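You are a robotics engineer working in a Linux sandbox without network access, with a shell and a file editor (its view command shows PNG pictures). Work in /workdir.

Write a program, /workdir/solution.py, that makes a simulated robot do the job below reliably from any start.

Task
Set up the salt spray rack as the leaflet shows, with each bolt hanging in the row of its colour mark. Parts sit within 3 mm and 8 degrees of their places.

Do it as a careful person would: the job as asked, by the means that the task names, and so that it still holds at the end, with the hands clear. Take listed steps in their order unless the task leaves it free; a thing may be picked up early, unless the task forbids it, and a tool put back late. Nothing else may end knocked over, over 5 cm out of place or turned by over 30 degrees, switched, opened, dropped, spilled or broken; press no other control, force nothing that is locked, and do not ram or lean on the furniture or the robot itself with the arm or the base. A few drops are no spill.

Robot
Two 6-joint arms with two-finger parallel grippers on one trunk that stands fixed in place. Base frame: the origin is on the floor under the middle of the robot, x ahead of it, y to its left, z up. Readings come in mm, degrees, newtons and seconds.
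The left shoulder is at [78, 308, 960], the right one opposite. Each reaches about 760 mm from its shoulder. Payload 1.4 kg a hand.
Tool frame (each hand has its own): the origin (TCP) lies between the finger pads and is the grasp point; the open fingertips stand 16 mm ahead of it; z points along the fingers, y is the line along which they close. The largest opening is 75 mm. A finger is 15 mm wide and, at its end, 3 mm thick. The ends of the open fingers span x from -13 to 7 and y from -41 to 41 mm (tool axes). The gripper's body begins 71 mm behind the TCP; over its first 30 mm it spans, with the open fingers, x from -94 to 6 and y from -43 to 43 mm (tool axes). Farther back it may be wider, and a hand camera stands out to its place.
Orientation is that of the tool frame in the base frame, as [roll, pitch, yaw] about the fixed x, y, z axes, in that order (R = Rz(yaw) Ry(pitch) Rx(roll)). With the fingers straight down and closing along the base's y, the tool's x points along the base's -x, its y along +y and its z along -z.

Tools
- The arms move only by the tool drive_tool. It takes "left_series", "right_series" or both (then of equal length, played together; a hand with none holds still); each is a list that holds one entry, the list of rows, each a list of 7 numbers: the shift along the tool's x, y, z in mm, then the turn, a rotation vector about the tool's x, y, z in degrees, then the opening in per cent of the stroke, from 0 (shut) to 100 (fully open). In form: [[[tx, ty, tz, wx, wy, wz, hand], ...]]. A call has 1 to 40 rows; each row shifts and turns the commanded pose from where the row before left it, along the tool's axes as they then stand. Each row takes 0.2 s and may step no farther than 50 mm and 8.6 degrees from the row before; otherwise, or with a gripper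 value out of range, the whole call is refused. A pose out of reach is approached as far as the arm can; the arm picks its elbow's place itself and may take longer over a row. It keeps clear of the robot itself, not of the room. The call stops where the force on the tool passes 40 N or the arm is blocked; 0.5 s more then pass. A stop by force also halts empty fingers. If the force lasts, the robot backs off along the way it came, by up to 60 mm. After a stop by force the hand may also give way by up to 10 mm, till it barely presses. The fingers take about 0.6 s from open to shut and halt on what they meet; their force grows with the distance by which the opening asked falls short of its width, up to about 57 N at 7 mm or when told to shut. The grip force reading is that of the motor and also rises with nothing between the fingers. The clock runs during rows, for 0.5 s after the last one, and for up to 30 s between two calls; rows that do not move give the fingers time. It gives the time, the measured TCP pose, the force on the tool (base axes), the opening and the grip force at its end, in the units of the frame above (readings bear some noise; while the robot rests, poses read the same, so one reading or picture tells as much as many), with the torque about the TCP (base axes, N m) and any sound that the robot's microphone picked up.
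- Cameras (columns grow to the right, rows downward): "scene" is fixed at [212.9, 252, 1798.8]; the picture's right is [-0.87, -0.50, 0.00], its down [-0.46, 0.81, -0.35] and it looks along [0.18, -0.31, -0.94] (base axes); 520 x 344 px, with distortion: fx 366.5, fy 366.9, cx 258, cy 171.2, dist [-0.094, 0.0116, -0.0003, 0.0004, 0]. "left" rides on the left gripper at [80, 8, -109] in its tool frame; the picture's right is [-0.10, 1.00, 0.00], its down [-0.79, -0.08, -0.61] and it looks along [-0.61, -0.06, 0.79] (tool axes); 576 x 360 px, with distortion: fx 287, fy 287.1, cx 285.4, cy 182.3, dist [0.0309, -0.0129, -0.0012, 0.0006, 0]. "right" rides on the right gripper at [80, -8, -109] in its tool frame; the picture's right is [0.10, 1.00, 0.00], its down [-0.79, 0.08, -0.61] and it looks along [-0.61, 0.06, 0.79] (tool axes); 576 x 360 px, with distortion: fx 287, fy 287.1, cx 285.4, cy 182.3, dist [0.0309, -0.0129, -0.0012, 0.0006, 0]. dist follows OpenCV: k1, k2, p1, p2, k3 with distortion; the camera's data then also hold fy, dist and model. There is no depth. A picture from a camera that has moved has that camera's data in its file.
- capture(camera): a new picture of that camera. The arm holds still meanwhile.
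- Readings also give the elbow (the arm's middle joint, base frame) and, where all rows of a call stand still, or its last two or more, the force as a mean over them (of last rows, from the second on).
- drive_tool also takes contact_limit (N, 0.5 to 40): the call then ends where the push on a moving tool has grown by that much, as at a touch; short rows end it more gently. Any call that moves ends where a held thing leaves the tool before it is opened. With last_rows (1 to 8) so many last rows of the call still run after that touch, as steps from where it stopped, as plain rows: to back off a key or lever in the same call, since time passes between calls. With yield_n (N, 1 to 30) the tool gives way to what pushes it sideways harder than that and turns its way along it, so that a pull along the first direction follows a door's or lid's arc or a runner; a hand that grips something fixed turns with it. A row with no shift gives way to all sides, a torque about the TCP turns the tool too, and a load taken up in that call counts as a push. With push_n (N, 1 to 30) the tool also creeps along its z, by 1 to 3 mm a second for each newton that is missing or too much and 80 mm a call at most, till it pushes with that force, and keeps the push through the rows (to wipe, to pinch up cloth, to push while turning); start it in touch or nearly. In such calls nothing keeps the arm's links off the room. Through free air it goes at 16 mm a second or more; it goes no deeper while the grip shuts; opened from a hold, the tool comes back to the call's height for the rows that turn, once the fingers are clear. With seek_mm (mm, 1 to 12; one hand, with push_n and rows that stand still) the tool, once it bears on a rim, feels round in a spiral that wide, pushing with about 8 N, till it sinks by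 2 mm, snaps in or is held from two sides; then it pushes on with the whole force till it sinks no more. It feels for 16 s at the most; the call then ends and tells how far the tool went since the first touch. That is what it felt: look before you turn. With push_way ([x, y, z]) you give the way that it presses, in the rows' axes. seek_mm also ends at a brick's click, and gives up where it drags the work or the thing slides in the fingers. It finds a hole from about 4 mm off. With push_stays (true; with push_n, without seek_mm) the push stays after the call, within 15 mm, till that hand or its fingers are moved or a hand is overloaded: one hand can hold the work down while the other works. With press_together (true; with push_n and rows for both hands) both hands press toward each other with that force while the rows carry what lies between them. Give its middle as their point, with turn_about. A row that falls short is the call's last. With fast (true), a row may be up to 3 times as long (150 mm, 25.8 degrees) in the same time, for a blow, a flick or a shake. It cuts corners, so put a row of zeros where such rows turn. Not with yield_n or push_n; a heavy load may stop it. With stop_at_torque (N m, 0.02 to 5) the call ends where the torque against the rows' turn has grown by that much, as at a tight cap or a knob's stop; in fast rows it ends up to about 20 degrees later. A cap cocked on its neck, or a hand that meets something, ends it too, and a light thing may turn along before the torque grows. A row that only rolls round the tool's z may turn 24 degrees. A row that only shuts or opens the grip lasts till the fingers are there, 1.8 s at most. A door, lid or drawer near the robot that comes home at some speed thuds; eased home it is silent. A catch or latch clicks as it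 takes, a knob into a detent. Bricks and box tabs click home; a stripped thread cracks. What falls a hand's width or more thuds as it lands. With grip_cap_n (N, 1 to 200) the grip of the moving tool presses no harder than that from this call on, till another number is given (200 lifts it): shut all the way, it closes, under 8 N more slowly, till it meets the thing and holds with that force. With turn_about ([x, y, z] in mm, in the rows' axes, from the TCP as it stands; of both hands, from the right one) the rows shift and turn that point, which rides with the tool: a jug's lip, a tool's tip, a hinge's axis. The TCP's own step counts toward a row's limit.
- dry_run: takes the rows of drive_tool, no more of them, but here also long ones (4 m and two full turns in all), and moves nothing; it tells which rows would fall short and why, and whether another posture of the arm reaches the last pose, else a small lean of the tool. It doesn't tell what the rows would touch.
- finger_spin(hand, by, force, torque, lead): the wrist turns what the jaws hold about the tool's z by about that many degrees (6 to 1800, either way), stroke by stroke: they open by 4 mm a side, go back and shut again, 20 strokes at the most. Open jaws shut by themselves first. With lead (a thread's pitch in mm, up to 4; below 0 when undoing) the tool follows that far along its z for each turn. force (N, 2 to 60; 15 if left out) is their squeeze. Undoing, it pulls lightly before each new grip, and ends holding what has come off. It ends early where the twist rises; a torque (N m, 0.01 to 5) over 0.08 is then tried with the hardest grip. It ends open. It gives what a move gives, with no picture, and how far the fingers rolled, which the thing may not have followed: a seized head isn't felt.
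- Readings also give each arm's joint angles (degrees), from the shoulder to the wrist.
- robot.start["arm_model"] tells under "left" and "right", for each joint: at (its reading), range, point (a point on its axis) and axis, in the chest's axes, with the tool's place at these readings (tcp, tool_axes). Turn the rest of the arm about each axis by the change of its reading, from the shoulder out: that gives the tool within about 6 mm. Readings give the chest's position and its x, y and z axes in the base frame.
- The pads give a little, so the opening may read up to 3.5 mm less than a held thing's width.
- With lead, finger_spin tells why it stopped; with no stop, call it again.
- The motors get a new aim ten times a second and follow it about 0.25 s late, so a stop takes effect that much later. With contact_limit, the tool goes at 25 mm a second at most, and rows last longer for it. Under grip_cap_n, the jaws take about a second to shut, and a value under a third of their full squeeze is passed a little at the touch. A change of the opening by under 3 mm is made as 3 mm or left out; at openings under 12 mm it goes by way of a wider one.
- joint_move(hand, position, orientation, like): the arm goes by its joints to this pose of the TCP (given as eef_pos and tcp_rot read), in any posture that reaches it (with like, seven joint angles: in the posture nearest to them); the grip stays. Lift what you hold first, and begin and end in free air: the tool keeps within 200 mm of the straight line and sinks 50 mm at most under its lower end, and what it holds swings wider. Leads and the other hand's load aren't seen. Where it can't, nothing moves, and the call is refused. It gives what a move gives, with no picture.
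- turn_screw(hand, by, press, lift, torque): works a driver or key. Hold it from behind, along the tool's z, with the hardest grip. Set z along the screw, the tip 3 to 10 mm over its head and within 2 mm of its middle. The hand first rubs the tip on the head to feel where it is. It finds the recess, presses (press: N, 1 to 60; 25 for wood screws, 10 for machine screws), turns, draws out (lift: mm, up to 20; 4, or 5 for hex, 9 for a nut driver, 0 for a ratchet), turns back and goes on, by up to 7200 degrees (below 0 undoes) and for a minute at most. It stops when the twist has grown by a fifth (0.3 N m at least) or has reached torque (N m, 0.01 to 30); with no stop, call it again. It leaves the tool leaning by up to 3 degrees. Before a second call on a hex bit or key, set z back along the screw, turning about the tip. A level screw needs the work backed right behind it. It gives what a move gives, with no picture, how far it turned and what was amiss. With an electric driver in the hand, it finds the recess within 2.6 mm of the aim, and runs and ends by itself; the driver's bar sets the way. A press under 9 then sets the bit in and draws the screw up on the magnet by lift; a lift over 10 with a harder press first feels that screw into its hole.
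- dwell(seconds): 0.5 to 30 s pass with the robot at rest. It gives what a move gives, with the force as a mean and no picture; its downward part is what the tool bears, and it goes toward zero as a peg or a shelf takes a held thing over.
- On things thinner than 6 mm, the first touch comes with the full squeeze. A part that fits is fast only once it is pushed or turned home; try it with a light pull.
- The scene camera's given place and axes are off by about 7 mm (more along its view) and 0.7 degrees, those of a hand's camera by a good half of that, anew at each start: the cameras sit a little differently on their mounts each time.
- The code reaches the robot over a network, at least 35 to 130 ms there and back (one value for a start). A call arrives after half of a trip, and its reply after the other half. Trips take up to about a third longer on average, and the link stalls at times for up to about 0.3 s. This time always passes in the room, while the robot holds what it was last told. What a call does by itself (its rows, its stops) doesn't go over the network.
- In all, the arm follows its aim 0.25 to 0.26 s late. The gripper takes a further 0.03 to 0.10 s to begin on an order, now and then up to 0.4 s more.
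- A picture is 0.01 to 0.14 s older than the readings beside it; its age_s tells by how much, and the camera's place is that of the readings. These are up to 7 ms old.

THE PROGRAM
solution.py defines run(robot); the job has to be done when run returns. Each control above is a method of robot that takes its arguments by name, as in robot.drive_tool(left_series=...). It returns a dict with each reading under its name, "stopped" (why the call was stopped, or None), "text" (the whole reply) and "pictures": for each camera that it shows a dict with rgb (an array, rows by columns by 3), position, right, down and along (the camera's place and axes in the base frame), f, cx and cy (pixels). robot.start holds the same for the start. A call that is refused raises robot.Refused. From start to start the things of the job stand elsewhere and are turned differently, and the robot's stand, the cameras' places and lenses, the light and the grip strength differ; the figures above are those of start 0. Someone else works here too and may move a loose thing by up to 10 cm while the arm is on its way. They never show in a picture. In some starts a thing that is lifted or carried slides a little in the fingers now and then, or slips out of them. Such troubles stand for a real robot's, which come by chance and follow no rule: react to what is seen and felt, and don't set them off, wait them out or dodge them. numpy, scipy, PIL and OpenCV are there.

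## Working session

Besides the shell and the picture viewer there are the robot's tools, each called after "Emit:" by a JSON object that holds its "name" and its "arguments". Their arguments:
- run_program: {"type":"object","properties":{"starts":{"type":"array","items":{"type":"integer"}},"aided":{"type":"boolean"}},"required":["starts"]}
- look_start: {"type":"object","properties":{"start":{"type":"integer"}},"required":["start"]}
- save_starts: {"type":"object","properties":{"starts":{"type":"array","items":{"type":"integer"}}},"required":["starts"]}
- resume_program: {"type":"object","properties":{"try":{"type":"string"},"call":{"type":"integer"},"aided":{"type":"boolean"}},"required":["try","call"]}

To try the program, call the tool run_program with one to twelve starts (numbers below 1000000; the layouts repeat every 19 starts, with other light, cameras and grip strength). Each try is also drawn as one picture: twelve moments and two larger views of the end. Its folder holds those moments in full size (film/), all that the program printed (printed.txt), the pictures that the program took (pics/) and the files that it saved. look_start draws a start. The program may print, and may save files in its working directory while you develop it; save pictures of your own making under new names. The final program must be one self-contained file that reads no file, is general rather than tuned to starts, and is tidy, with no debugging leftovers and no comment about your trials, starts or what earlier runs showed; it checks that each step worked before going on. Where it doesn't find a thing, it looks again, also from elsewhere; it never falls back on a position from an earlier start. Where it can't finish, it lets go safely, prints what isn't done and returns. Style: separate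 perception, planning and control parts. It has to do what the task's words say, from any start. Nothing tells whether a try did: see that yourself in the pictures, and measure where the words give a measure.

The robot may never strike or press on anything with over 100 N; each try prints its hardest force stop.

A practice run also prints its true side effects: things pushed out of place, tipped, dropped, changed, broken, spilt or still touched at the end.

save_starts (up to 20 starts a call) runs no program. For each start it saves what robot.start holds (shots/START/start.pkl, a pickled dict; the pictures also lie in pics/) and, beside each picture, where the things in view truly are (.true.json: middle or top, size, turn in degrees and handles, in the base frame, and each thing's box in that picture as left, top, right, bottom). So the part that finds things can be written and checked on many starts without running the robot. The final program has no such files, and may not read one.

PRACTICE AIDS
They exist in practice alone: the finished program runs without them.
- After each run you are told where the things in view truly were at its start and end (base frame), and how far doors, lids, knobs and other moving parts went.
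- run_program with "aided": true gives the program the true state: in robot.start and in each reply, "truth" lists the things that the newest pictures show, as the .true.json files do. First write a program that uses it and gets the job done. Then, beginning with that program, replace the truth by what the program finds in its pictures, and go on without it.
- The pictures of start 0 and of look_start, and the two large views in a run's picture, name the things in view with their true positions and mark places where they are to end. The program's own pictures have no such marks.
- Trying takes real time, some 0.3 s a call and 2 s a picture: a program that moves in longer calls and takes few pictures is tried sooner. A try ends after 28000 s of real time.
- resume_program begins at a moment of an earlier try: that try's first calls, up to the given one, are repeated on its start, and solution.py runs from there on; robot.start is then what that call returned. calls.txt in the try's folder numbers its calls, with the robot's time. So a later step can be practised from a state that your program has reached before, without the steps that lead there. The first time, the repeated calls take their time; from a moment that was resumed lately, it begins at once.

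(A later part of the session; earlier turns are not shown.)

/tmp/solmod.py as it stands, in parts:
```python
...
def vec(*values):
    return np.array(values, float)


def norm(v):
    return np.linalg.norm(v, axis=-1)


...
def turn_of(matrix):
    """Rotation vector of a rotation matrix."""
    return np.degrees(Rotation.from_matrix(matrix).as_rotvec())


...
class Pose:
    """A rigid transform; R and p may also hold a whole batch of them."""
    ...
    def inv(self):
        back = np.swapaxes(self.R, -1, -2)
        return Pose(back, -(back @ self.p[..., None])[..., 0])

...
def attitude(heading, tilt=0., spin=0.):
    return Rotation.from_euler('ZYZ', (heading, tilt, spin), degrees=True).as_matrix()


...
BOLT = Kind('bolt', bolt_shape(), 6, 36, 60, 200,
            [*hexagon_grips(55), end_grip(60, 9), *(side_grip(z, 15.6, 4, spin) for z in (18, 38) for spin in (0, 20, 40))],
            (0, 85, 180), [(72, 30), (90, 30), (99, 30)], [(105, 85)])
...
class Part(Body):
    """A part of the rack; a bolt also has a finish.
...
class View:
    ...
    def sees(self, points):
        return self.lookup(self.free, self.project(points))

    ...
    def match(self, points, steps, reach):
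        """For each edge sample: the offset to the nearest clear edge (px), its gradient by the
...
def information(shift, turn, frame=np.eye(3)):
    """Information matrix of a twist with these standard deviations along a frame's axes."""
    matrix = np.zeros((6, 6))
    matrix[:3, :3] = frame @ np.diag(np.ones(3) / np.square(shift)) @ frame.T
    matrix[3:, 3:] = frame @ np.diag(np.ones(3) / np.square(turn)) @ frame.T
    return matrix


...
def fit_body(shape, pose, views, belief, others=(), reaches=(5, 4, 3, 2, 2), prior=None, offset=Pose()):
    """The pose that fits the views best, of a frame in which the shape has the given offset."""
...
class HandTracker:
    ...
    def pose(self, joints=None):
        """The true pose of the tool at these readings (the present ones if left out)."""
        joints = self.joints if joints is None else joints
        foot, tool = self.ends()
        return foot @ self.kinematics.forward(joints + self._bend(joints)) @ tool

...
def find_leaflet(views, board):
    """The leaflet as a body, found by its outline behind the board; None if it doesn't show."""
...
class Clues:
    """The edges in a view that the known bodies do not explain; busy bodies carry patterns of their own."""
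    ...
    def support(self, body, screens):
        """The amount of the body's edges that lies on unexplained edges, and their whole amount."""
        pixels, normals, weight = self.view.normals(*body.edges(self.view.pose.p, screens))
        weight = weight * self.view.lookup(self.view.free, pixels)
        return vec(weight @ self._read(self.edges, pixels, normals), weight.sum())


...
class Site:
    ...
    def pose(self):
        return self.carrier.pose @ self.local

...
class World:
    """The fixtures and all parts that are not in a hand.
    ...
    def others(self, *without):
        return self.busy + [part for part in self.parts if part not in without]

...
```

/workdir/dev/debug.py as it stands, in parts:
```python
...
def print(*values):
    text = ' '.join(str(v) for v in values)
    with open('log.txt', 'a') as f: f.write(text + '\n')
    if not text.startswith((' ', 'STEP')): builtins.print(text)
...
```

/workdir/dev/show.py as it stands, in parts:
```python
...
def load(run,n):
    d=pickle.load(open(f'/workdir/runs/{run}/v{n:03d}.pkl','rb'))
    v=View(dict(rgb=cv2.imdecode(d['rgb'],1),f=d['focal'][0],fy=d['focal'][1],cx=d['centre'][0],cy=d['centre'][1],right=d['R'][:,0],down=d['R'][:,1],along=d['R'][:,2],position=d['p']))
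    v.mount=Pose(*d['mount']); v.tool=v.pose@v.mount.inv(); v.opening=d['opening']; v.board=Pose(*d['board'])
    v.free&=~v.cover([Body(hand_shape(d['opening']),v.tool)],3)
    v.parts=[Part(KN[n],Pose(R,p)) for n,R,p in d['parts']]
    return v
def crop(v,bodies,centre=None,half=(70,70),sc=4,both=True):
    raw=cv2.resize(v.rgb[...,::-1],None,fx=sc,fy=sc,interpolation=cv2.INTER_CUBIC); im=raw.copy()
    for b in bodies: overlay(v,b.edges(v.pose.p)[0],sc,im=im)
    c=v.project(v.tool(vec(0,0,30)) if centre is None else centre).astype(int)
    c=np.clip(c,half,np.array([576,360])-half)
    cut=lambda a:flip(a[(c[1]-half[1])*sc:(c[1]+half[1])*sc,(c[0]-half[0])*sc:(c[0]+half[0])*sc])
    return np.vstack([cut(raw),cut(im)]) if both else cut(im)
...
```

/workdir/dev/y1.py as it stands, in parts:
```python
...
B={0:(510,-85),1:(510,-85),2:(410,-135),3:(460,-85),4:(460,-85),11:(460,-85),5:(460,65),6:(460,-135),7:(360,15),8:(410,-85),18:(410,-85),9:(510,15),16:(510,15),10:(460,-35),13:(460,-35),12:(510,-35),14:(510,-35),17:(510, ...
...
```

```bash
cd /workdir/dev && cat > z3.py <<'E'
from y1 import *
import solmod
run='019_start121'
first=[load(run,n) for n in range(1,13)]
w=World(first[0].board); w.leaflet=find_leaflet(first,w.board); print(w.board.inv()(w.leaflet.pose.p), turn_of(w.leaflet.pose.R@w.board.R.T))
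ims=[]
for ns in (range(5,13),range(81,86),range(86,91)):
    vs=[load(run,n) for n in ns]; w.parts=vs[-1].parts
    R=attitude(-45,82,30); p=Part(BOLT,Pose(R,vec(553.5,-248,750)-R@BOLT.middle))
    vs=[v for v in vs if v.sees(p.middle)]
    scr=w.fixtures+w.others()
    clues=[Clues(v,w.fixtures+w.parts,w.busy) for v in vs]
    for screens in (scr,[b for b in scr if b is not w.leaflet]):
      best=None
      for spin in (0,15,30,45):
        R=attitude(-45,82,spin); p=Part(BOLT,Pose(R,vec(553.5,-248,750)-R@BOLT.middle))
        fit=fit_body(BOLT.shape,p.pose,vs,information(5,10),screens,(5,4,3,3,2,2)); p.pose=fit.pose
        met,whole=sum(c.support(p,screens) for c in clues)
        print(ns[0],spin,'share',round(fit.share,2),'traced',round(fit.traced,2),'met',round(met/(whole+10),2),'matched',round(fit.matched),p.middle,p.pose.axis)
        if best is None or fit.share>best[0]: best=(fit.share,p)
      break
    for v in vs[:3]: ims.append(crop(v,[best[1],w.leaflet],p.middle,half=(40,40),sc=2))
cv2.imwrite('/workdir/v/a.png',cv2.resize(np.hstack(ims[:9]),None,fx=1.25,fy=1.25))
E
python3 z3.py; sed -n 75,176p ../src/b_models.py
```

```text
[204.39 -82.98   0.06] [ 0.02 -0.03  4.04]
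5 0 share 0.27 traced 0.33 met 0.36 matched 65 [ 553.42 -247.73  750.07] [ 0.71 -0.68  0.19]
5 15 share 0.3 traced 0.37 met 0.38 matched 71 [ 555.47 -249.55  747.95] [ 0.69 -0.7   0.2 ]
5 30 share 0.29 traced 0.35 met 0.39 matched 71 [ 553.42 -248.26  749.18] [ 0.7  -0.69  0.18]
5 45 share 0.28 traced 0.35 met 0.38 matched 71 [ 552.96 -247.83  749.63] [ 0.7  -0.69  0.18]
81 0 share 0.28 traced 0.36 met 0.36 matched 87 [ 554.89 -247.67  749.27] [ 0.69 -0.7   0.15]
81 15 share 0.34 traced 0.43 met 0.42 matched 104 [ 554.76 -247.66  749.53] [ 0.69 -0.71  0.13]
81 30 share 0.34 traced 0.43 met 0.42 matched 103 [ 554.93 -247.73  749.49] [ 0.69 -0.71  0.14]
81 45 share 0.33 traced 0.42 met 0.42 matched 102 [ 554.98 -247.69  749.5 ] [ 0.7  -0.7   0.14]
86 0 share 0.28 traced 0.35 met 0.38 matched 61 [ 554.49 -249.09  750.85] [ 0.72 -0.68  0.15]
86 15 share 0.32 traced 0.4 met 0.4 matched 70 [ 553.41 -249.57  750.29] [ 0.72 -0.69  0.1 ]
86 30 share 0.33 traced 0.42 met 0.4 matched 73 [ 553.76 -249.15  750.24] [ 0.73 -0.68  0.11]
86 45 share 0.33 traced 0.41 met 0.4 matched 73 [ 553.81 -249.15  750.27] [ 0.73 -0.68  0.11]

def bolt_shape():
    return Shape(3).prism(circle(13.8, 59.8, 6), 50.8, foot=True).cone(7.8, 0, 7.8, 50.8).ring(7.4, 2)


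def post_shape():
    shape = Shape(3).cone(5, 0, 5, 9.7).cone(7.9, 9.7, 7.9, 66).cone(5, 66, 5, 75.4)
    return shape.ring(4.9, .2).ring(7.9, 9.7).ring(7.9, 66).ring(4.9, 75.4)


def tube_shape():
    return Shape(4).cone(16.1, 0, 16.1, 84.8).ring(16.1, 0).ring(16.1, 84.8).ring(13.2, 84.8)


def funnel_shape():
    shape = Shape(4).cone(11.2, 0, 11.2, 8.8).cone(14.2, 8.8, 28, 36.8).cone(28, 36.8, 28, 48)
    return shape.ring(11.2, 0).ring(14.2, 8.8).ring(28, 48).ring(25.9, 48)


def pinches(turns, costs, height, width, place=11.):
    """Ways to pinch a part at a height on its axis, with that point so far ahead of the TCP (place):
    the tool's turns and positions in the part's frame, the widths held and the costs."""
    return turns, height * UP - turns @ vec(-1.5, 0, place), np.full(len(turns), width), costs + np.zeros(len(turns))


def side_grip(height, width, cost=0., spin=0., place=11.):
    """The fingers close across the part's axis. A long part is best not held with its axis toward the camera."""
    pitches = np.arange(-180, 180, 5)
    costs = cost + np.minimum(abs(pitches) / 40, 2) ** 2 + 6 * (height > 50) * np.exp(-((pitches + 30) / 17) ** 2)
    return pinches(tool_turn(spin, pitches), costs, height, width, place)


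def hexagon_grips(height):
    return [side_grip(height, 27.7 * np.cos(np.radians(30 - abs(spin))), cost, spin)
            for spin, cost in ((0, 0), (15, 3), (-15, 3), (30, 2.5))]


def end_grip(length, cost):
    """The fingers close along the axis of a part with a hexagon."""
    spins, banks = np.meshgrid(np.arange(0, 60, 5), (-90, 90))
    return pinches(tool_turn(spins.ravel(), 0, banks.ravel()), cost, length / 2, length)


def attitude(heading, tilt=0., spin=0.):
    return Rotation.from_euler('ZYZ', (heading, tilt, spin), degrees=True).as_matrix()


class Kind:
    """A sort of part, with its axis along z.

    period: the turn about its axis after which it looks the same (0 if it is round); force: how hard it is gripped;
    poises: the tilts at which it rests on level ground; leans: further (tilt, spin) in which it may come to rest;
    falls: (tilt, poise) such that it drops into the poise when let go at the tilt; reversible: its ends are alike."""

    def __init__(self, name, shape, count, middle, period, force, grips, poises, leans=(), falls=(), reversible=False):
        self.name, self.shape, self.count, self.middle = name, shape, count, vec(0, 0, middle)
        self.period, self.force, self.poises, self.falls = period, force, vec(*poises), falls
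        self.skin = np.vstack([shape.points] + [
            circle(r, z, 14, x, y) for r0, z0, r1, z1, x, y in shape.cones
            for r, z in np.linspace((r0, z0), (r1, z1), 2 + int((z1 - z0) / 8))])
        self.length = self.skin[:, 2].max()
        turns, places, widths, costs = joined(grips)
        x, y, z = np.moveaxis(Pose(turns, places).inv()(self.skin), -1, 0)
        swept = (z < FINGER_TIP + 1) & (x < 7) & (x > finger_back(z) - 1)
        free = ~(swept & ((abs(y) > widths[:, None] / 2 + 1.5) | (z < -55))).any(1)
        self.holds, self.widths, self.costs = Pose(turns, places)[free], widths[free], costs[free]
        step = np.clip(400 / norm(self.skin - self.middle).max(), 6, 20)
        self.rests = [attitude(heading, tilt, spin) for tilt, spin in [*((tilt, 30) for tilt in poises), *leans]
                      for heading in np.arange(0, 360 if tilt % 180 else period or 1, step)]
        self.slants = [attitude(heading, tilt, spin) for tilt in range(13, 90 if reversible else 170, 13)
                       for heading in np.arange(0, 360, step / np.sin(np.radians(tilt))) for spin in range(0, period or 1, 30)]
        turns = np.array([attitude(spin, tilt) for tilt in (0, 180)[:1 + reversible] for spin in range(0, 360, period or 15)])
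        self.alike = Pose(turns, self.middle - turns @ self.middle)


NUT = Kind('nut', nut_shape(), 2, 7, 60, 45, [*hexagon_grips(7), end_grip(14, 5)],
           (0, 90), [(20, 30), (38, 0), (38, 30), (60, 30)], [(25, 0), (45, 0)], reversible=True)
BOLT = Kind('bolt', bolt_shape(), 6, 36, 60, 200,
            [*hexagon_grips(55), end_grip(60, 9), *(side_grip(z, 15.6, 4, spin) for z in (18, 38) for spin in (0, 20, 40))],
            (0, 85, 180), [(72, 30), (90, 30), (99, 30)], [(105, 85)])
POST = Kind('post', post_shape(), 4, 37.7, 0, 200, [side_grip(58, 16, place=6), side_grip(58, 16, 1), side_grip(38, 16, 4)],
            (0, 90), [(78, 0)], reversible=True)
DECK = Kind('deck', deck_shape(), 1, 4, 180, 200, [side_grip(20, 50, place=8), side_grip(20, 10, 0, 90, 8)], (0,))
TUBE = Kind('tube', tube_shape(), 1, 42.5, 0, 20,
            [side_grip(72, 32, place=6), side_grip(72, 32, .5), side_grip(45, 32, 2, place=6), side_grip(14, 32, 4, place=6)],
            (0, 90, 180), [(tilt, 0) for tilt in (25, 38, 50, 64, 80, 100, 115, 130)], [(105, 90)])
FUNNEL = Kind('funnel', funnel_shape(), 1, 28, 0, 12, [side_grip(43, 56)], (0, 66, 180), [(52, 0), (80, 0)], [(100, 66)])
KINDS = (NUT, BOLT, POST, DECK, TUBE, FUNNEL)


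class Part(Body):
    """A part of the rack; a bolt also has a finish.

    studied: it was searched for and found in its old place; snug: it stands in a hole that leaves it no play."""

    def __init__(self, kind, pose, finish=None):
        super().__init__(kind.shape, pose)
        self.kind, self.finish, self.studied, self.snug = kind, finish, False, False

    @property
    def middle(self):
        return self.pose(self.kind.middle)
```

View /workdir/v/a.png

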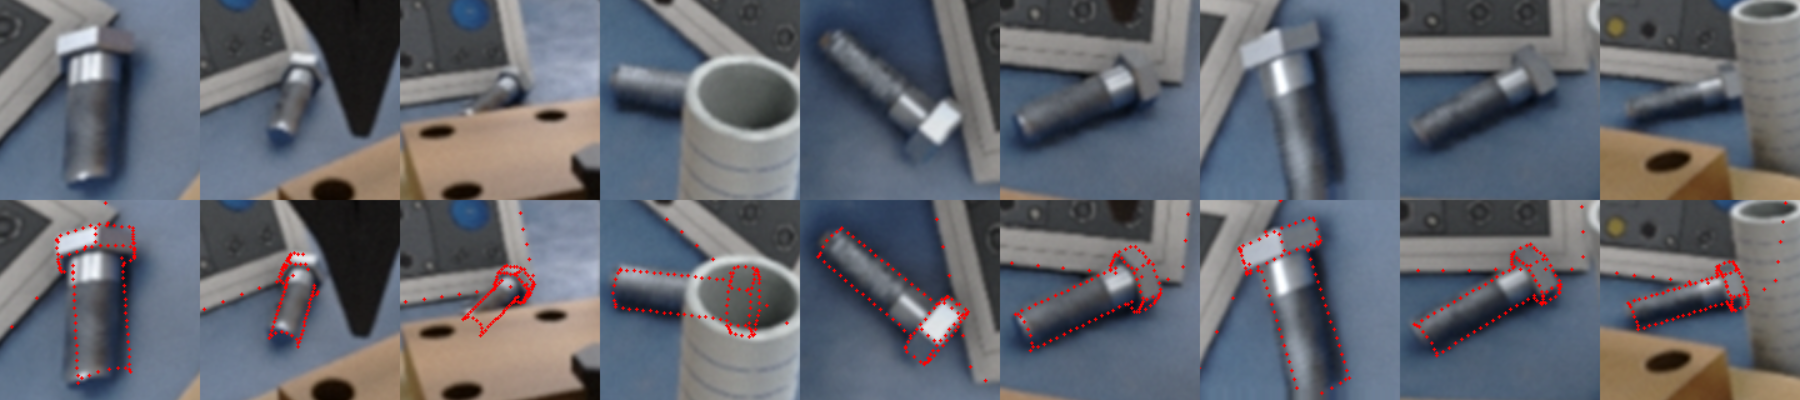

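```bash
cd /workdir/dev && cat > z4.py <<'E'
from y1 import *
import collections
out=collections.defaultdict(list)
for f in sorted(glob.glob('../runs/01[3-9]*/log.txt')):
    run=f.split('/')[2]; L=open(f).read().split('\n')
    num=lambda s:np.array([float(x) for x in re.findall(r'-?\d+\.?\d*',s)])
    found=[(l.split()[1],num(l.split('[')[1])[:3]) for l in L if l.startswith('  found')]
    bx,by=B[int(run.split('start')[1])%19]
    for l in L:
        m=re.match(r'  examine \[.*?\] (True |False )?(\w+) ([\d.]+) (-?\d+) \(array\((.*?)\)',l)
        if m and .62<=float(m[3])<1:
            p=num(m[5]); near=any(k==m[2] and norm(q-p)<12 for k,q in found)
            cloth=norm(p[:2]-(bx+119,by-497))<125
            out['true' if near else 'cloth' if cloth else 'other'].append(f"{run[:3]}/{run[9:]} {m[2]}{'*' if m[1]=='True ' else ''} {m[3]}/{m[4]}"+('' if near or cloth else f" {p.round()}"))
for k,v in out.items(): print(k,len(v)); print('; '.join(v[:60] if k!='other' else [x for x in v if '019/121' not in x][:40]))
E
python3 z4.py
```

```text
other 32
017/102 bolt 0.69/4 [420. -32. 801.]; 017/102 bolt 0.78/6 [332. -36. 794.]; 017/102 nut 0.77/9 [ 401. -193.  793.]; 017/102 bolt 0.63/2 [332. -35. 804.]; 017/102 bolt 0.65/3 [331. -36. 803.]; 017/102 bolt 0.69/4 [326. 114. 802.]; 019/117 nut 0.62/2 [ 396. -367.  772.]; 019/129 nut 0.67/3 [237.  -5. 764.]
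true 5
017/102 bolt 0.63/2; 019/128 bolt 0.88/32; 019/129 bolt 0.88/16; 019/129 bolt 0.94/13; 019/129 bolt* 0.95/13
cloth 14
019/114 bolt 0.73/9; 019/114 bolt* 0.7/9; 019/114 bolt* 0.65/10; 019/114 bolt* 0.63/4; 019/114 bolt 0.65/2; 019/117 funnel 0.65/15; 019/117 nut 0.69/6; 019/117 nut 0.62/7; 019/121 funnel 0.71/13; 019/121 tube 0.64/5; 019/121 bolt* 0.65/11; 019/129 funnel 0.75/23; 019/129 funnel 0.7/21; 019/129 nut 0.74/10
```

```bash
cd /workdir && for f in runs/01[4-9]*/log.txt; do awk -v f=$f '/^STEP/{s=$0} /hop /{h=$NF} /placed/{if (h=="goal" && s ~ /nut|bolt/) {gsub(/[\[\]]/,""); print $2,$3}}' $f; done > /tmp/pl.txt; python3 -c "
import numpy as np
a=np.loadtxt('/tmp/pl.txt'); print(len(a)); print(np.histogram(a[:,1],[0,1,2,3,3.5,4,4.5,5,6,8,60])[0]); print(np.histogram(a[:,0],[0,1,1.5,2,2.5,2.8,4,60])[0])"; cat dev/x1.py; cd dev; for s in 129 117 122 124 128 130; do python3 x1.py 019_start$s | tr '\n' ' ' | cut -c1-420; echo; done
```

```text
237
[ 89 119  21   1   1   1   2   0   2   1]
[188  44   2   1   0   1   1]
from show import *
import glob
for run in sys.argv[1:]:
    n=len(glob.glob(f'/workdir/runs/{run}/v*.pkl')); vs=[load(run,k) for k in range(n-3,n+1)]
    w=World(vs[-1].board); w.parts=vs[-1].parts
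    import io,contextlib
    with contextlib.redirect_stdout(io.StringIO()): w.audit(vs,[p for p in w.parts if p.kind is not POST])
    for p in w.parts:
        q=w.board.inv()@p.pose
        if p.kind in (BOLT,NUT,FUNNEL,TUBE): print(run,p.kind.name,q(p.kind.middle).round(1),round((np.degrees(np.arctan2(q.R[1,0],q.R[0,0]))+30)%60-30,1),round(angle(q.axis,UP),1))
019_start129 nut [-35.  -73.4 775. ] -1.1 0.3 019_start129 nut [ -34.8 -119.2  775.2] -0.4 0.1 019_start129 bolt [ 34.5  92.2 817.7] 0.7 0.8 019_start129 bolt [-34.9  92.4 817.7] -0.4 1.3 019_start129 bolt [ 33.5  47.5 817.8] -0.2 1.3 019_start129 bolt [-34.5  47.  817.6] 1.4 0.6 019_start129 bolt [ 34.6   2.6 817.9] 0.7 1.3 019_start129 bolt [-33.7   2.5 818. ] 0.3 0.2 019_start129 tube [ 27.9 -98.3 799.5] 0.0 0.4 0

019_start117 nut [-36.  -73.8 774.7] 0.3 0.7 019_start117 nut [ -36.2 -118.   775. ] 0.4 0.5 019_start117 bolt [ 33.8  91.6 817.9] -0.2 1.1 019_start117 bolt [-33.5  92.  817.7] 1.0 1.1 019_start117 bolt [ 34.8  46.8 817.9] -0.4 0.7 019_start117 bolt [-34.4  46.7 817.8] -0.2 0.2 019_start117 bolt [ 34.8   1.4 817.9] 1.0 0.5 019_start117 bolt [-33.2   1.7 818. ] 2.7 0.9 019_start117 tube [ 28.  -97.7 799.6] -0.0 0.9 0

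019_start122 nut [-34.7 -73.7 775.2] 1.2 0.3 019_start122 nut [ -35.4 -119.2  775.2] 1.1 0.3 019_start122 bolt [ 34.4  92.9 817.7] 1.3 0.6 019_start122 bolt [-34.4  92.9 817.5] 0.7 0.6 019_start122 bolt [ 33.9  47.7 817.7] 1.7 1.4 019_start122 bolt [-34.   47.5 817.7] -0.0 0.4 019_start122 bolt [ 33.8   2.2 817.8] 0.8 0.6 019_start122 bolt [-33.9   2.3 817.9] 0.4 0.6 019_start122 tube [ 28.4 -98.4 799.7] -0.0 0.3 019

019_start124 nut [-35.  -74.1 775.1] -1.1 0.5 019_start124 nut [ -35.5 -118.1  775. ] -0.1 0.6 019_start124 bolt [ 34.1  91.7 817.8] 1.3 0.6 019_start124 bolt [-33.4  92.4 817.5] -0.2 0.8 019_start124 bolt [ 34.5  47.3 817.7] 0.1 0.6 019_start124 bolt [-34.3  47.6 817.4] 0.4 0.3 019_start124 bolt [ 33.6   2.2 817.8] -0.3 1.5 019_start124 bolt [-34.2   1.7 817.7] -1.2 0.7 019_start124 tube [ 28.3 -98.4 799.7] -0.0 0.8

019_start128 nut [-36.5 -74.3 775.1] 0.3 0.8 019_start128 nut [ -35.1 -118.6  775.3] 0.1 0.6 019_start128 bolt [ 33.9  91.7 817.9] 2.5 2.1 019_start128 bolt [-33.2  91.8 817.6] -0.8 1.4 019_start128 bolt [ 34.1  46.7 817.8] 1.1 1.1 019_start128 bolt [-33.6  46.3 817.9] -1.2 1.2 019_start128 bolt [ 34.5   2.  818. ] 0.7 0.5 019_start128 bolt [-33.2   1.3 817.8] 0.1 0.2 019_start128 tube [ 28.9 -97.9 799.2] -0.0 0.6 01

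019_start130 nut [-36.1 -74.  774.4] -0.6 1.2 019_start130 nut [ -34.8 -118.5  774.8] 2.2 0.4 019_start130 bolt [ 34.4  92.6 817.6] 2.5 1.2 019_start130 bolt [-32.8  92.4 817.6] -0.4 1.7 019_start130 bolt [ 34.8  47.4 817.8] 1.4 1.9 019_start130 bolt [-33.2  47.5 817.6] 0.7 1.3 019_start130 bolt [ 35.4   2.3 817.6] -0.5 0.3 019_start130 bolt [-32.6   2.6 817.6] 1.6 0.3 019_start130 tube [ 28.2 -98.2 800.1] -0.0 0.9 0
```

```bash
cd /workdir && for s in 117 128 130; do echo == $s; grep -vE "^    look|reach \[|arrive|held err|examine|at grip|hover|refit (deck|base|post|funnel)" runs/019_start$s/log.txt | grep -B5 -A1 -E "does not|not where" | cut -c1-150 | head -48; done
```

```text
== 117
    inspect  0.68 0.68 59 59 0.4 [-0.05 -0.01  0.08 -0.07 -0.23  0.1 ] [-1.06  0.04  1.45  0.02 -0.95  0.28]
    inspect SLID 0.6 0.75 59 62 1.2 [ 0.   -0.02  0.01 -0.   -0.02  0.  ] [-3.04  0.17  4.93 -0.07 -3.42 -0.02]
    inspect  0.73 0.73 62 60 0.2 [-0.02 -0.01 -0.01  0.01 -0.   -0.  ] [ 0.56 -0.05 -0.82  0.08 -0.3  -0.11]
    lower -1.0 [-0.39  0.71 -1.92 -0.05  0.05  0.18] [0.9, -0.3, 0.9]
    refit nut 0.11 62 [ 5.27 -0.01  0.03  0.01  0.21  0.82]
the nut does not show where it was set down
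a nut: the hand does not fit where the nut is to go
STEP a nut (-35.0, -119.0, 768.0) try 2
--
    refit nut 0.23 33 [ 2.35 -0.6   0.4  -0.09  0.58  6.75]
  found nut None [ 319.87 -588.38  747.  ] [-0. -0.  1.]
STEP a nut (-35.0, -119.0, 768.0) try 3
  hop 3.2 take 1.9 direct 3.2 arm -1 width 24.0 at 7.0 tilt 0 skew 0 goal
    refit nut 0.03 73 [-0.05  0.29 -0.01 -0.04 -0.    0.15]
a nut: the nut is not where it was
STEP a nut (-35.0, -119.0, 768.0) try 4
== 128
    inspect  0.7 0.72 58 59 0.4 [-0.01 -0.03 -0.   -0.   -0.    0.01] [-0.15  0.1   0.12  0.23 -0.13  0.78]
    lower 42 [ 1.45 -0.58 41.8   0.15  0.12  0.27] [0.1, 1.2, 0.5]
    lower 28.8 [ 2.15 -0.82 29.34  0.    0.2   0.04] [0.2, 1.5, 0.3]
    lower 16.3 [ 0.96 -0.13 17.15 -0.14  0.22 -0.  ] [0.6, -0.6, -0.5]
    lower 4.1 [ 1.22  0.52  4.94 -0.01  0.09  0.13] [0.9, -1.6, 1.8]
a yellow bolt: the bolt does not show where it was set down
STEP a yellow bolt (34, 47.0, 781.7) try 2
--
    refit bolt 0.62 54 [ 0.47  0.79  0.49  0.82 -0.53  1.25]
    placed [0.58 1.58]
STEP a black bolt (-34, 2.0, 781.7) try 1
  hop 31.6 take 23.4 direct 31.6 arm -1 width 26.8 at 55.0 tilt 18 skew 0 goal
    refit bolt 0.12 83 [ 1.15  0.51  0.06 -0.1  -0.07  8.44]
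a black bolt: the bolt is not where it was
STEP a black bolt (-34, 2.0, 781.7) try 2
--
    inspect  0.52 0.57 59 61 1.1 [-0.24  0.14  0.11 -0.02 -0.17  0.19] [-1.53  0.56  2.02 -0.02 -0.66  0.73]
    inspect  0.5 0.58 59 61 1.7 [-0.02  0.04  0.01 -0.01 -0.01  0.05] [-2.36  0.24  3.73  0.32 -0.74 -0.04]
    lower -1.0 [-0.51  1.32 -0.6   0.16  0.04  0.05] [-0.9, 0.9, 2.0]
    refit bolt 0.61 80 [-0.22  2.1  -0.41 -0.33  0.71 -1.68]
    placed [1.38 1.86]
a black bolt: the hand does not fit where the bolt is to go
STEP a black bolt (-34, 2.0, 781.7) try 4
== 130
    lower 42 [-0.1   0.44 43.53 -0.16 -0.01  0.08] [-0.8, 0.2, 0.8]
    lower 30.5 [-0.72  0.81 33.36 -0.07 -0.06 -0.06] [0.9, -0.4, 1.3]
    lower 20.4 [-0.41  0.78 21.36 -0.23  0.12  0.03] [-0.9, -0.8, 0.8]
    lower 8.4 [-0.09  0.5   9.56 -0.09  0.21  0.07] [-0.6, 0.5, 2.1]
    lower 4.2 [ 0.5   1.12  5.82 -0.07 -0.13  0.04] [-0.1, 0.7, 1.5]
a yellow bolt: the bolt does not show where it was set down
STEP a yellow bolt (34, 47.0, 781.7) try 2
--
    lower 22.0 [ 0.59 -0.04 21.61  0.09  0.21 -0.11] [0.2, -0.1, 0.4]
    lower 8.6 [0.83 1.5  7.76 0.01 0.41 0.21] [-0.1, -0.1, -0.1]
    lower -1.0 [1.26 0.22 0.68 0.14 0.2  0.06] [0.1, 0.2, 2.7]
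    refit bolt 0.63 61 [ 0.36  0.12  0.52 -0.17  1.01 -0.44]
    placed [1.14 1.11]
a yellow bolt: the hand does not fit where the bolt is to go
STEP a yellow bolt (34, 47.0, 781.7) try 4
--
    lower 22.0 [-0.23  0.02 21.18 -0.03  0.2  -0.04] [0.0, 0.5, 1.3]
    lower 8.2 [-0.36  0.49  7.37 -0.04  0.09  0.07] [-0.6, 0.5, 1.8]
    lower -1.0 [ 1.2   0.39  0.82 -0.07 -0.41  0.08] [-1.4, 0.4, 1.5]
    refit bolt 0.64 60 [ 0.3   0.06  0.49 -0.3   0.73  0.22]
    placed [0.94 0.82]
a yellow bolt: the hand does not fit where the bolt is to go
STEP a yellow bolt (34, 47.0, 781.7) try 5
--
    lower -1.0 [ 3.81 -0.16  3.4   0.05 -1.08  0.13] [-0.3, 0.7, 1.7]
    lower -5.0 [ 4.18  0.56  2.12 -0.08 -1.1   0.17] [-0.1, 0.2, 1.6]
    lower -9.0 [ 4.49 -0.25  0.32  0.06 -1.11  0.03] [-1.0, 0.8, 4.4]
    refit bolt 0.57 59 [ 0.32  0.42  0.51  0.49 -0.42 -0.24]
    placed [0.52 0.69]
a yellow bolt: the bolt does not go into its place
STEP a yellow bolt (34, 47.0, 781.7) try 6
--
    gripped 31.3 20.4
    inspect  0.6 0.62 33 34 0.4 [-0.41 -0.22 -0.32 -0.21  0.39 -0.23] [-1.29 -0.15  0.43 -0.09  0.38 -0.35]
    inspect  0.64 0.73 33 33 1.2 [-0.03 -0.01 -0.02 -0.01  0.02 -0.  ] [-2.54  0.16  2.2   0.05 -0.19 -0.03]
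    lower -0.8 [-0.73 -1.09  1.04  0.13  0.2   0.01] [-1.4, 2.1, 3.2]
    refit tube 0.22 73 [-3.7  -0.58  0.26 -0.9   0.11 -7.51]
the collector tube: the tube does not show where it was set down
STEP the collector tube (28.0, -98.0, 757.0) try 2
```

```bash
cd /workdir && grep -vE "reach \[|arrive|held err|at grip|refit (deck|base|post|funnel|nut|tube)|None 0.0" runs/019_start130/log.txt | awk '/STEP a yellow bolt \(34, 47.0, 781.7\) try 1/{c++} /STEP a yellow bolt \(-34/{c=0} c>=1' | awk '/^    look/{printf "L%s ", $2; next} /lower/{n++; if (n%3) next} {print substr($0,1,125)}' | head -120
```

```text
STEP a yellow bolt (34, 47.0, 781.7) try 1
  hop 10.0 take 1.6 direct 10.0 arm -1 width 24.0 at 55.0 tilt 50 skew 0 goal
  hop 14.9 take 6.5 direct 14.9 arm -1 width 24.0 at 55.0 tilt 50 skew 0 goal
L64     refit bolt 0.68 85 [ 0.78 -0.33  0.3  -0.05  0.05 -1.71]
    gripped 23.5 50.8
L65     inspect  0.74 0.74 64 64 0.2 [-0.53  0.84  0.33 -0.43 -0.1   0.54] [-0.51  0.87  0.19 -0.19 -0.06  0.88]
L66     inspect  0.67 0.76 64 64 1.2 [-0.05  0.05 -0.1  -0.01  0.09  0.08] [ 0.93  0.06 -0.26  0.09  3.44 -0.11]
L67     inspect  0.64 0.8 60 57 1.7 [-0.   -0.04  0.01  0.02 -0.   -0.02] [ 1.7  -0.19 -0.96  0.27  3.49 -0.16]
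    hover 5.2 [-0.4  -1.87 57.82 -0.32 -0.01  0.15]
    lower 20.4 [-0.41  0.78 21.36 -0.23  0.12  0.03] [-0.9, -0.8, 0.8]
L68 a yellow bolt: the bolt does not show where it was set down
STEP a yellow bolt (34, 47.0, 781.7) try 2
L69 L70 L71 L72 L73     refit bolt 0.65 161 [-0.81 -0.07  0.18  0.62  0.81 -1.1 ]
    refit bolt 0.49 119 [ 0.12  0.2  -0.28  0.7  -0.58 -0.99]
    refit bolt 0.59 188 [ 0.2  -0.25 -0.22 -0.43 -0.46 -1.36]
    refit bolt 0.6 62 [ 0.11 -0.12  0.18  0.83  0.09  4.44]
  found bolt yellow [534.49  46.48 817.96] [-0.   -0.01  1.  ]
    refit bolt 0.6 62 [ 0.07 -0.04  0.29  0.74  0.    4.4 ]
  found bolt None [534.66  46.5  817.86] [-0.   -0.01  1.  ]
    refit bolt 0.19 201 [ 1.14  0.78  0.05  0.28  1.86 18.73]
    refit bolt 0.22 80 [ 0.78  0.06  0.41  0.14  0.8  -4.07]
    refit bolt 0.12 195 [ 1.82 -0.06  0.42  0.11  1.02 22.73]
    refit bolt 0.13 100 [ 2.58 -0.77  1.55  0.84  2.3   0.46]
    refit bolt 0.13 100 [ 0.34 -1.2   0.6   1.24  0.73  5.59]
    refit bolt 0.24 46 [0.88 0.17 0.22 0.31 1.42 0.8 ]
    refit bolt 0.18 82 [-0.82 -0.96  0.12  1.31 -0.21 12.82]
    refit bolt 0.11 82 [  0.27   0.9   -0.1   -1.35   0.31 -17.67]
    refit bolt 0.03 84 [ 0.93  0.44  0.15 -0.43  1.05 -7.39]
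STEP a yellow bolt (34, 47.0, 781.7) try 3
  hop 25.3 take 10.0 direct 25.3 arm -1 width 24.0 at 55.0 tilt 50 skew 0 goal
L74 L75     refit bolt 0.68 83 [ 0.72  1.13  0.42 -0.37  0.79 -0.36]
    gripped 23.5 50.8
L76     inspect  0.64 0.72 64 65 1.3 [-0.16  0.21  0.31 -0.12 -0.47  0.16] [ 0.54  0.26  0.9  -0.04  3.    0.04]
L77     inspect  0.62 0.68 64 65 1.2 [ 0.03 -0.    0.04 -0.04  0.04  0.05] [ 0.69  0.21  0.55 -0.04  3.49  0.21]
L78     inspect  0.62 0.67 64 65 1.3 [-0.05  0.09  0.07 -0.05 -0.05  0.11] [0.72 0.14 0.43 0.02 3.47 0.02]
L79     inspect  0.67 0.69 64 65 0.3 [-0.01 -0.02  0.01  0.02 -0.01 -0.01] [-0.39 -0.06  0.57  0.16 -0.31 -0.19]
    hover 0.0 [-3.34  2.28 36.26  0.1   0.51  0.2 ]
    lower 22.0 [ 0.59 -0.04 21.61  0.09  0.21 -0.11] [0.2, -0.1, 0.4]
L80     refit bolt 0.63 61 [ 0.36  0.12  0.52 -0.17  1.01 -0.44]
    placed [1.14 1.11]
a yellow bolt: the hand does not fit where the bolt is to go
STEP a yellow bolt (34, 47.0, 781.7) try 4
  hop 18.4 take 3.1 direct 18.4 arm -1 width 24.0 at 55.0 tilt 49 skew 0 goal
L81     refit bolt 0.63 59 [ 0.26 -0.21  0.11 -0.27 -0.29  0.17]
    gripped 23.5 50.6
L82     inspect  0.67 0.7 39 39 2.2 [-0.49 -0.11  0.55  0.29 -0.66  0.01] [ 1.83 -0.2  -0.91  0.21  3.36 -0.31]
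L83     inspect  0.7 0.71 66 66 0.2 [-0.19 -0.07  0.09  0.09 -0.15 -0.02] [-0.54 -0.    0.62  0.13 -0.32  0.09]
L84     inspect  0.72 0.72 66 66 0.1 [-0.08 -0.03  0.09  0.09 -0.1  -0.02] [-0.37  0.02  0.56  0.15 -0.22  0.04]
L85     inspect  0.72 0.72 66 66 0.1 [ 0.01  0.05  0.01 -0.01 -0.01  0.02] [-0.12  0.08  0.24  0.12 -0.13  0.07]
    hover 0.0 [-3.35  1.44 36.69  0.19  0.98  0.36]
    lower 22.0 [-0.23  0.02 21.18 -0.03  0.2  -0.04] [0.0, 0.5, 1.3]
L86     refit bolt 0.64 60 [ 0.3   0.06  0.49 -0.3   0.73  0.22]
    placed [0.94 0.82]
a yellow bolt: the hand does not fit where the bolt is to go
STEP a yellow bolt (34, 47.0, 781.7) try 5
  hop 18.6 take 3.3 direct 18.6 arm -1 width 24.0 at 55.0 tilt 49 skew 0 goal
L87     refit bolt 0.6 59 [ 0.16 -0.23  0.1  -0.14  0.03 -0.64]
    gripped 23.5 51.3
L88     inspect  0.68 0.68 39 40 0.4 [-0.49 -0.28  0.49  0.53 -0.53  0.05] [-1.11 -0.32  1.2   0.24 -0.91 -0.38]
L89     inspect  0.74 0.74 66 66 0.2 [-0.16 -0.14  0.02  0.2  -0.07 -0.15] [-0.49 -0.1   0.54  0.16 -0.14 -0.25]
L90     inspect  0.63 0.67 66 66 3.0 [ 0.01  0.03  0.02 -0.01 -0.01  0.02] [ 3.26 -0.27 -2.41  0.29  4.62 -0.19]
    hover 10.0 [-0.15 -1.15 61.35 -0.07 -0.3   0.33]
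    lower 42 [ 9.72  5.55 60.72  1.39 -2.13 -0.26] [-1.5, -1.0, 5.0]
L91     inspect  0.59 0.71 67 66 1.5 [-0.13  0.04 -0.05  0.12  0.4   0.08] [ 1.24 -0.23 -3.15  0.29  4.66 -0.36]
      seen 0 [16.2  10.05 59.82  2.61 -3.54 -0.57]
    lower 38 [13.17  6.99 59.68  1.69 -2.8  -0.17] [2.5, 3.5, 6.1]
L92     inspect SLID 0.39 0.66 68 66 4.9 [-0.12 -0.02  0.12  0.03 -0.09 -0.21] [-0.39 -0.16 -4.07  0.27  4.12 -0.31]
      seen 1 [ 9.97  7.14 60.49  1.3   1.31  0.09]
L93     inspect SLID 0.44 0.71 67 66 4.3 [-0.35  0.02  0.28  0.13  0.01  0.03] [-2.9   0.2   0.59  0.38  0.02  0.26]
      seen 2 [ 9.63  0.42 60.79  0.6  -2.71 -1.1 ]
    lower 42 [ 1.53 -0.79 60.65  0.08 -0.96  0.6 ] [1.2, 0.0, 5.4]
L94     inspect SLID 0.46 0.72 61 67 4.0 [ 0.03 -0.04 -0.17  0.13  0.21  0.07] [-2.01  0.05 -0.56  0.44  0.02  0.22]
      seen 3 [ 2.5   0.51 60.71  0.1  -1.27  0.47]
    lower 38 [ 0.98  1.   60.8   0.33 -0.99  0.11] [-2.1, -1.0, 5.5]
L95     inspect SLID 0.46 0.71 61 67 4.2 [ 0.06  0.01 -0.19  0.02  0.2   0.05] [-2.29  0.14 -0.23  0.22 -0.1   0.16]
      seen 4 [ 2.45  0.63 60.74  0.32 -1.14  0.23]
L96     inspect SLID 0.46 0.73 61 65 3.8 [ 0.15  0.02 -0.31  0.05  0.26  0.05] [-1.5   0.08 -1.33  0.41  0.07  0.31]
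      seen 5 [ 1.59  2.31 60.66  0.88 -1.07 -0.17]
    lower 42 [-2.18 -1.7  60.78 -0.21  0.2   0.31] [-0.8, 0.7, 5.1]
L97     inspect SLID 0.45 0.72 59 63 3.8 [ 0.1  -0.   -0.25  0.12  0.23  0.16] [-1.7   0.03 -1.05  0.08 -0.04 -0.03]
      seen 6 [-0.3   1.15 60.55  0.05 -0.63  0.75]
    lower 38 [ 1.17  2.   60.63  0.71 -0.79  0.02] [1.0, 1.0, 5.2]
L98     inspect SLID 0.48 0.71 60 65 3.9 [ 0.14  0.07 -0.3   0.06  0.27  0.18] [-1.67  0.13 -1.12  0.01  0.01  0.11]
      seen 7 [ 1.02  2.26 60.58  0.82 -0.77 -0.  ]
L99     inspect SLID 0.48 0.74 61 65 3.8 [ 0.1   0.08 -0.25  0.11  0.27  0.32] [-1.66  0.12 -1.12  0.61 -0.08  0.73]
      seen 8 [ 0.4  -2.07 60.4   0.05  0.2  -0.94]
    lower 42 [-3.28 -0.34 60.34 -0.51  0.35  0.69] [2.3, 2.5, 4.8]
L100     inspect SLID 0.45 0.72 60 63 3.8 [ 0.14 -0.05 -0.29  0.33  0.24  0.22] [-1.57 -0.09 -1.25  0.33  0.06 -0.06]
      seen 9 [-0.29 -0.04 60.4  -0.45 -0.33  1.02]
    lower 38 [ 0.43  0.24 60.27  0.42 -0.26 -0.05] [-3.6, -1.4, 4.4]
L101     inspect SLID 0.46 0.7 60 65 3.9 [ 0.15  0.06 -0.28  0.33  0.23  0.48] [-1.58  0.1  -1.23  0.57 -0.03  0.63]
      seen 10 [ 0.3   0.11 60.41  0.58 -0.3  -0.68]
L102     inspect SLID 0.46 0.73 60 64 3.8 [ 0.16 -0.02 -0.28  0.24  0.24  0.15] [-1.49 -0.01 -1.34  0.18  0.06  0.02]
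      seen 11 [-0.72 -0.64 60.42 -0.51  0.23  0.82]
    lower 42 [-2.4  -2.9  60.81 -0.49 -0.03 -0.72] [1.8, 2.2, 5.4]
L103     inspect SLID 0.47 0.74 59 63 4.0 [ 0.12 -0.03 -0.25  0.23  0.22  0.14] [-1.88  0.03 -0.88  0.08 -0.17 -0.05]
      seen 12 [ 0.12 -1.92 60.56 -0.29 -0.68 -0.68]
    lower 38 [ 2.96 -0.36 60.78  0.1  -0.22 -0.16] [2.3, 2.6, 5.6]
L104     inspect SLID 0.46 0.73 65 67 3.2 [-0.21  0.13  0.06  0.21 -0.01  0.46] [-0.94  0.05 -2.04  0.55  0.14  0.7 ]
      seen 13 [ 1.89 -0.73 60.49  0.31 -0.04 -1.02]
L105     inspect SLID 0.41 0.71 60 65 4.1 [ 0.06 -0.05 -0.17  0.37  0.17  0.23] [-1.97 -0.01 -0.77  0.22 -0.09  0.02]
      seen 14 [ 0.94  1.6  60.49 -0.22 -0.45  0.87]
    lower 42 [-6.13 -1.72 60.23 -0.42  1.12  0.4 ] [-3.0, -2.0, 4.4]
L106     inspect SLID 0.47 0.72 58 63 4.0 [ 0.05  0.07 -0.18  0.14  0.14  0.21] [-1.89  0.11 -0.83  0.36 -0.04  0.29]
      seen 15 [-0.25  2.44 60.46  0.8  -0.21 -0.09]
L107     inspect  0.66 0.7 67 66 1.2 [ 0.04  0.   -0.01  0.09  0.03  0.06] [ 1.7  -0.21 -1.96  0.18  0.36  0.03]
L108     inspect  0.7 0.7 67 67 0.1 [-0.02  0.06 -0.01 -0.03 -0.    0.03] [-0.14  0.14  0.13 -0.01  0.02  0.21]
    hover 0.0 [-2.16  0.6  36.44  0.53  0.7  -0.13]
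    lower 14.3 [ 3.97  1.57 26.87 -0.25 -0.94  0.01] [-4.6, -0.5, 7.3]
L109     inspect SLID 0.45 0.74 61 58 3.2 [ 0.29  0.14 -0.19 -0.12  0.1   0.03] [ 1.41  0.1   1.13 -0.02 -0.04 -0.03]
      seen 0 [ 4.33  0.31 27.36 -0.37 -1.04 -0.09]
    lower 6.1 [ 3.18  0.9  11.34 -0.06 -0.97  0.06] [-0.6, 0.0, 1.2]
    lower -9.0 [ 4.49 -0.25  0.32  0.06 -1.11  0.03] [-1.0, 0.8, 4.4]
L110     refit bolt 0.57 59 [ 0.32  0.42  0.51  0.49 -0.42 -0.24]
    placed [0.52 0.69]
a yellow bolt: the bolt does not go into its place
STEP a yellow bolt (34, 47.0, 781.7) try 6
L111 L112 L113 L114 L115     refit bolt 0.63 124 [ 0.21  0.2  -0.21  0.79  0.    0.47]
    refit bolt 0.57 155 [ 0.01  0.88 -0.01  0.89 -0.17  1.58]
    refit bolt 0.54 191 [ 0.52  0.43 -0.04 -0.12 -0.    0.79]
```

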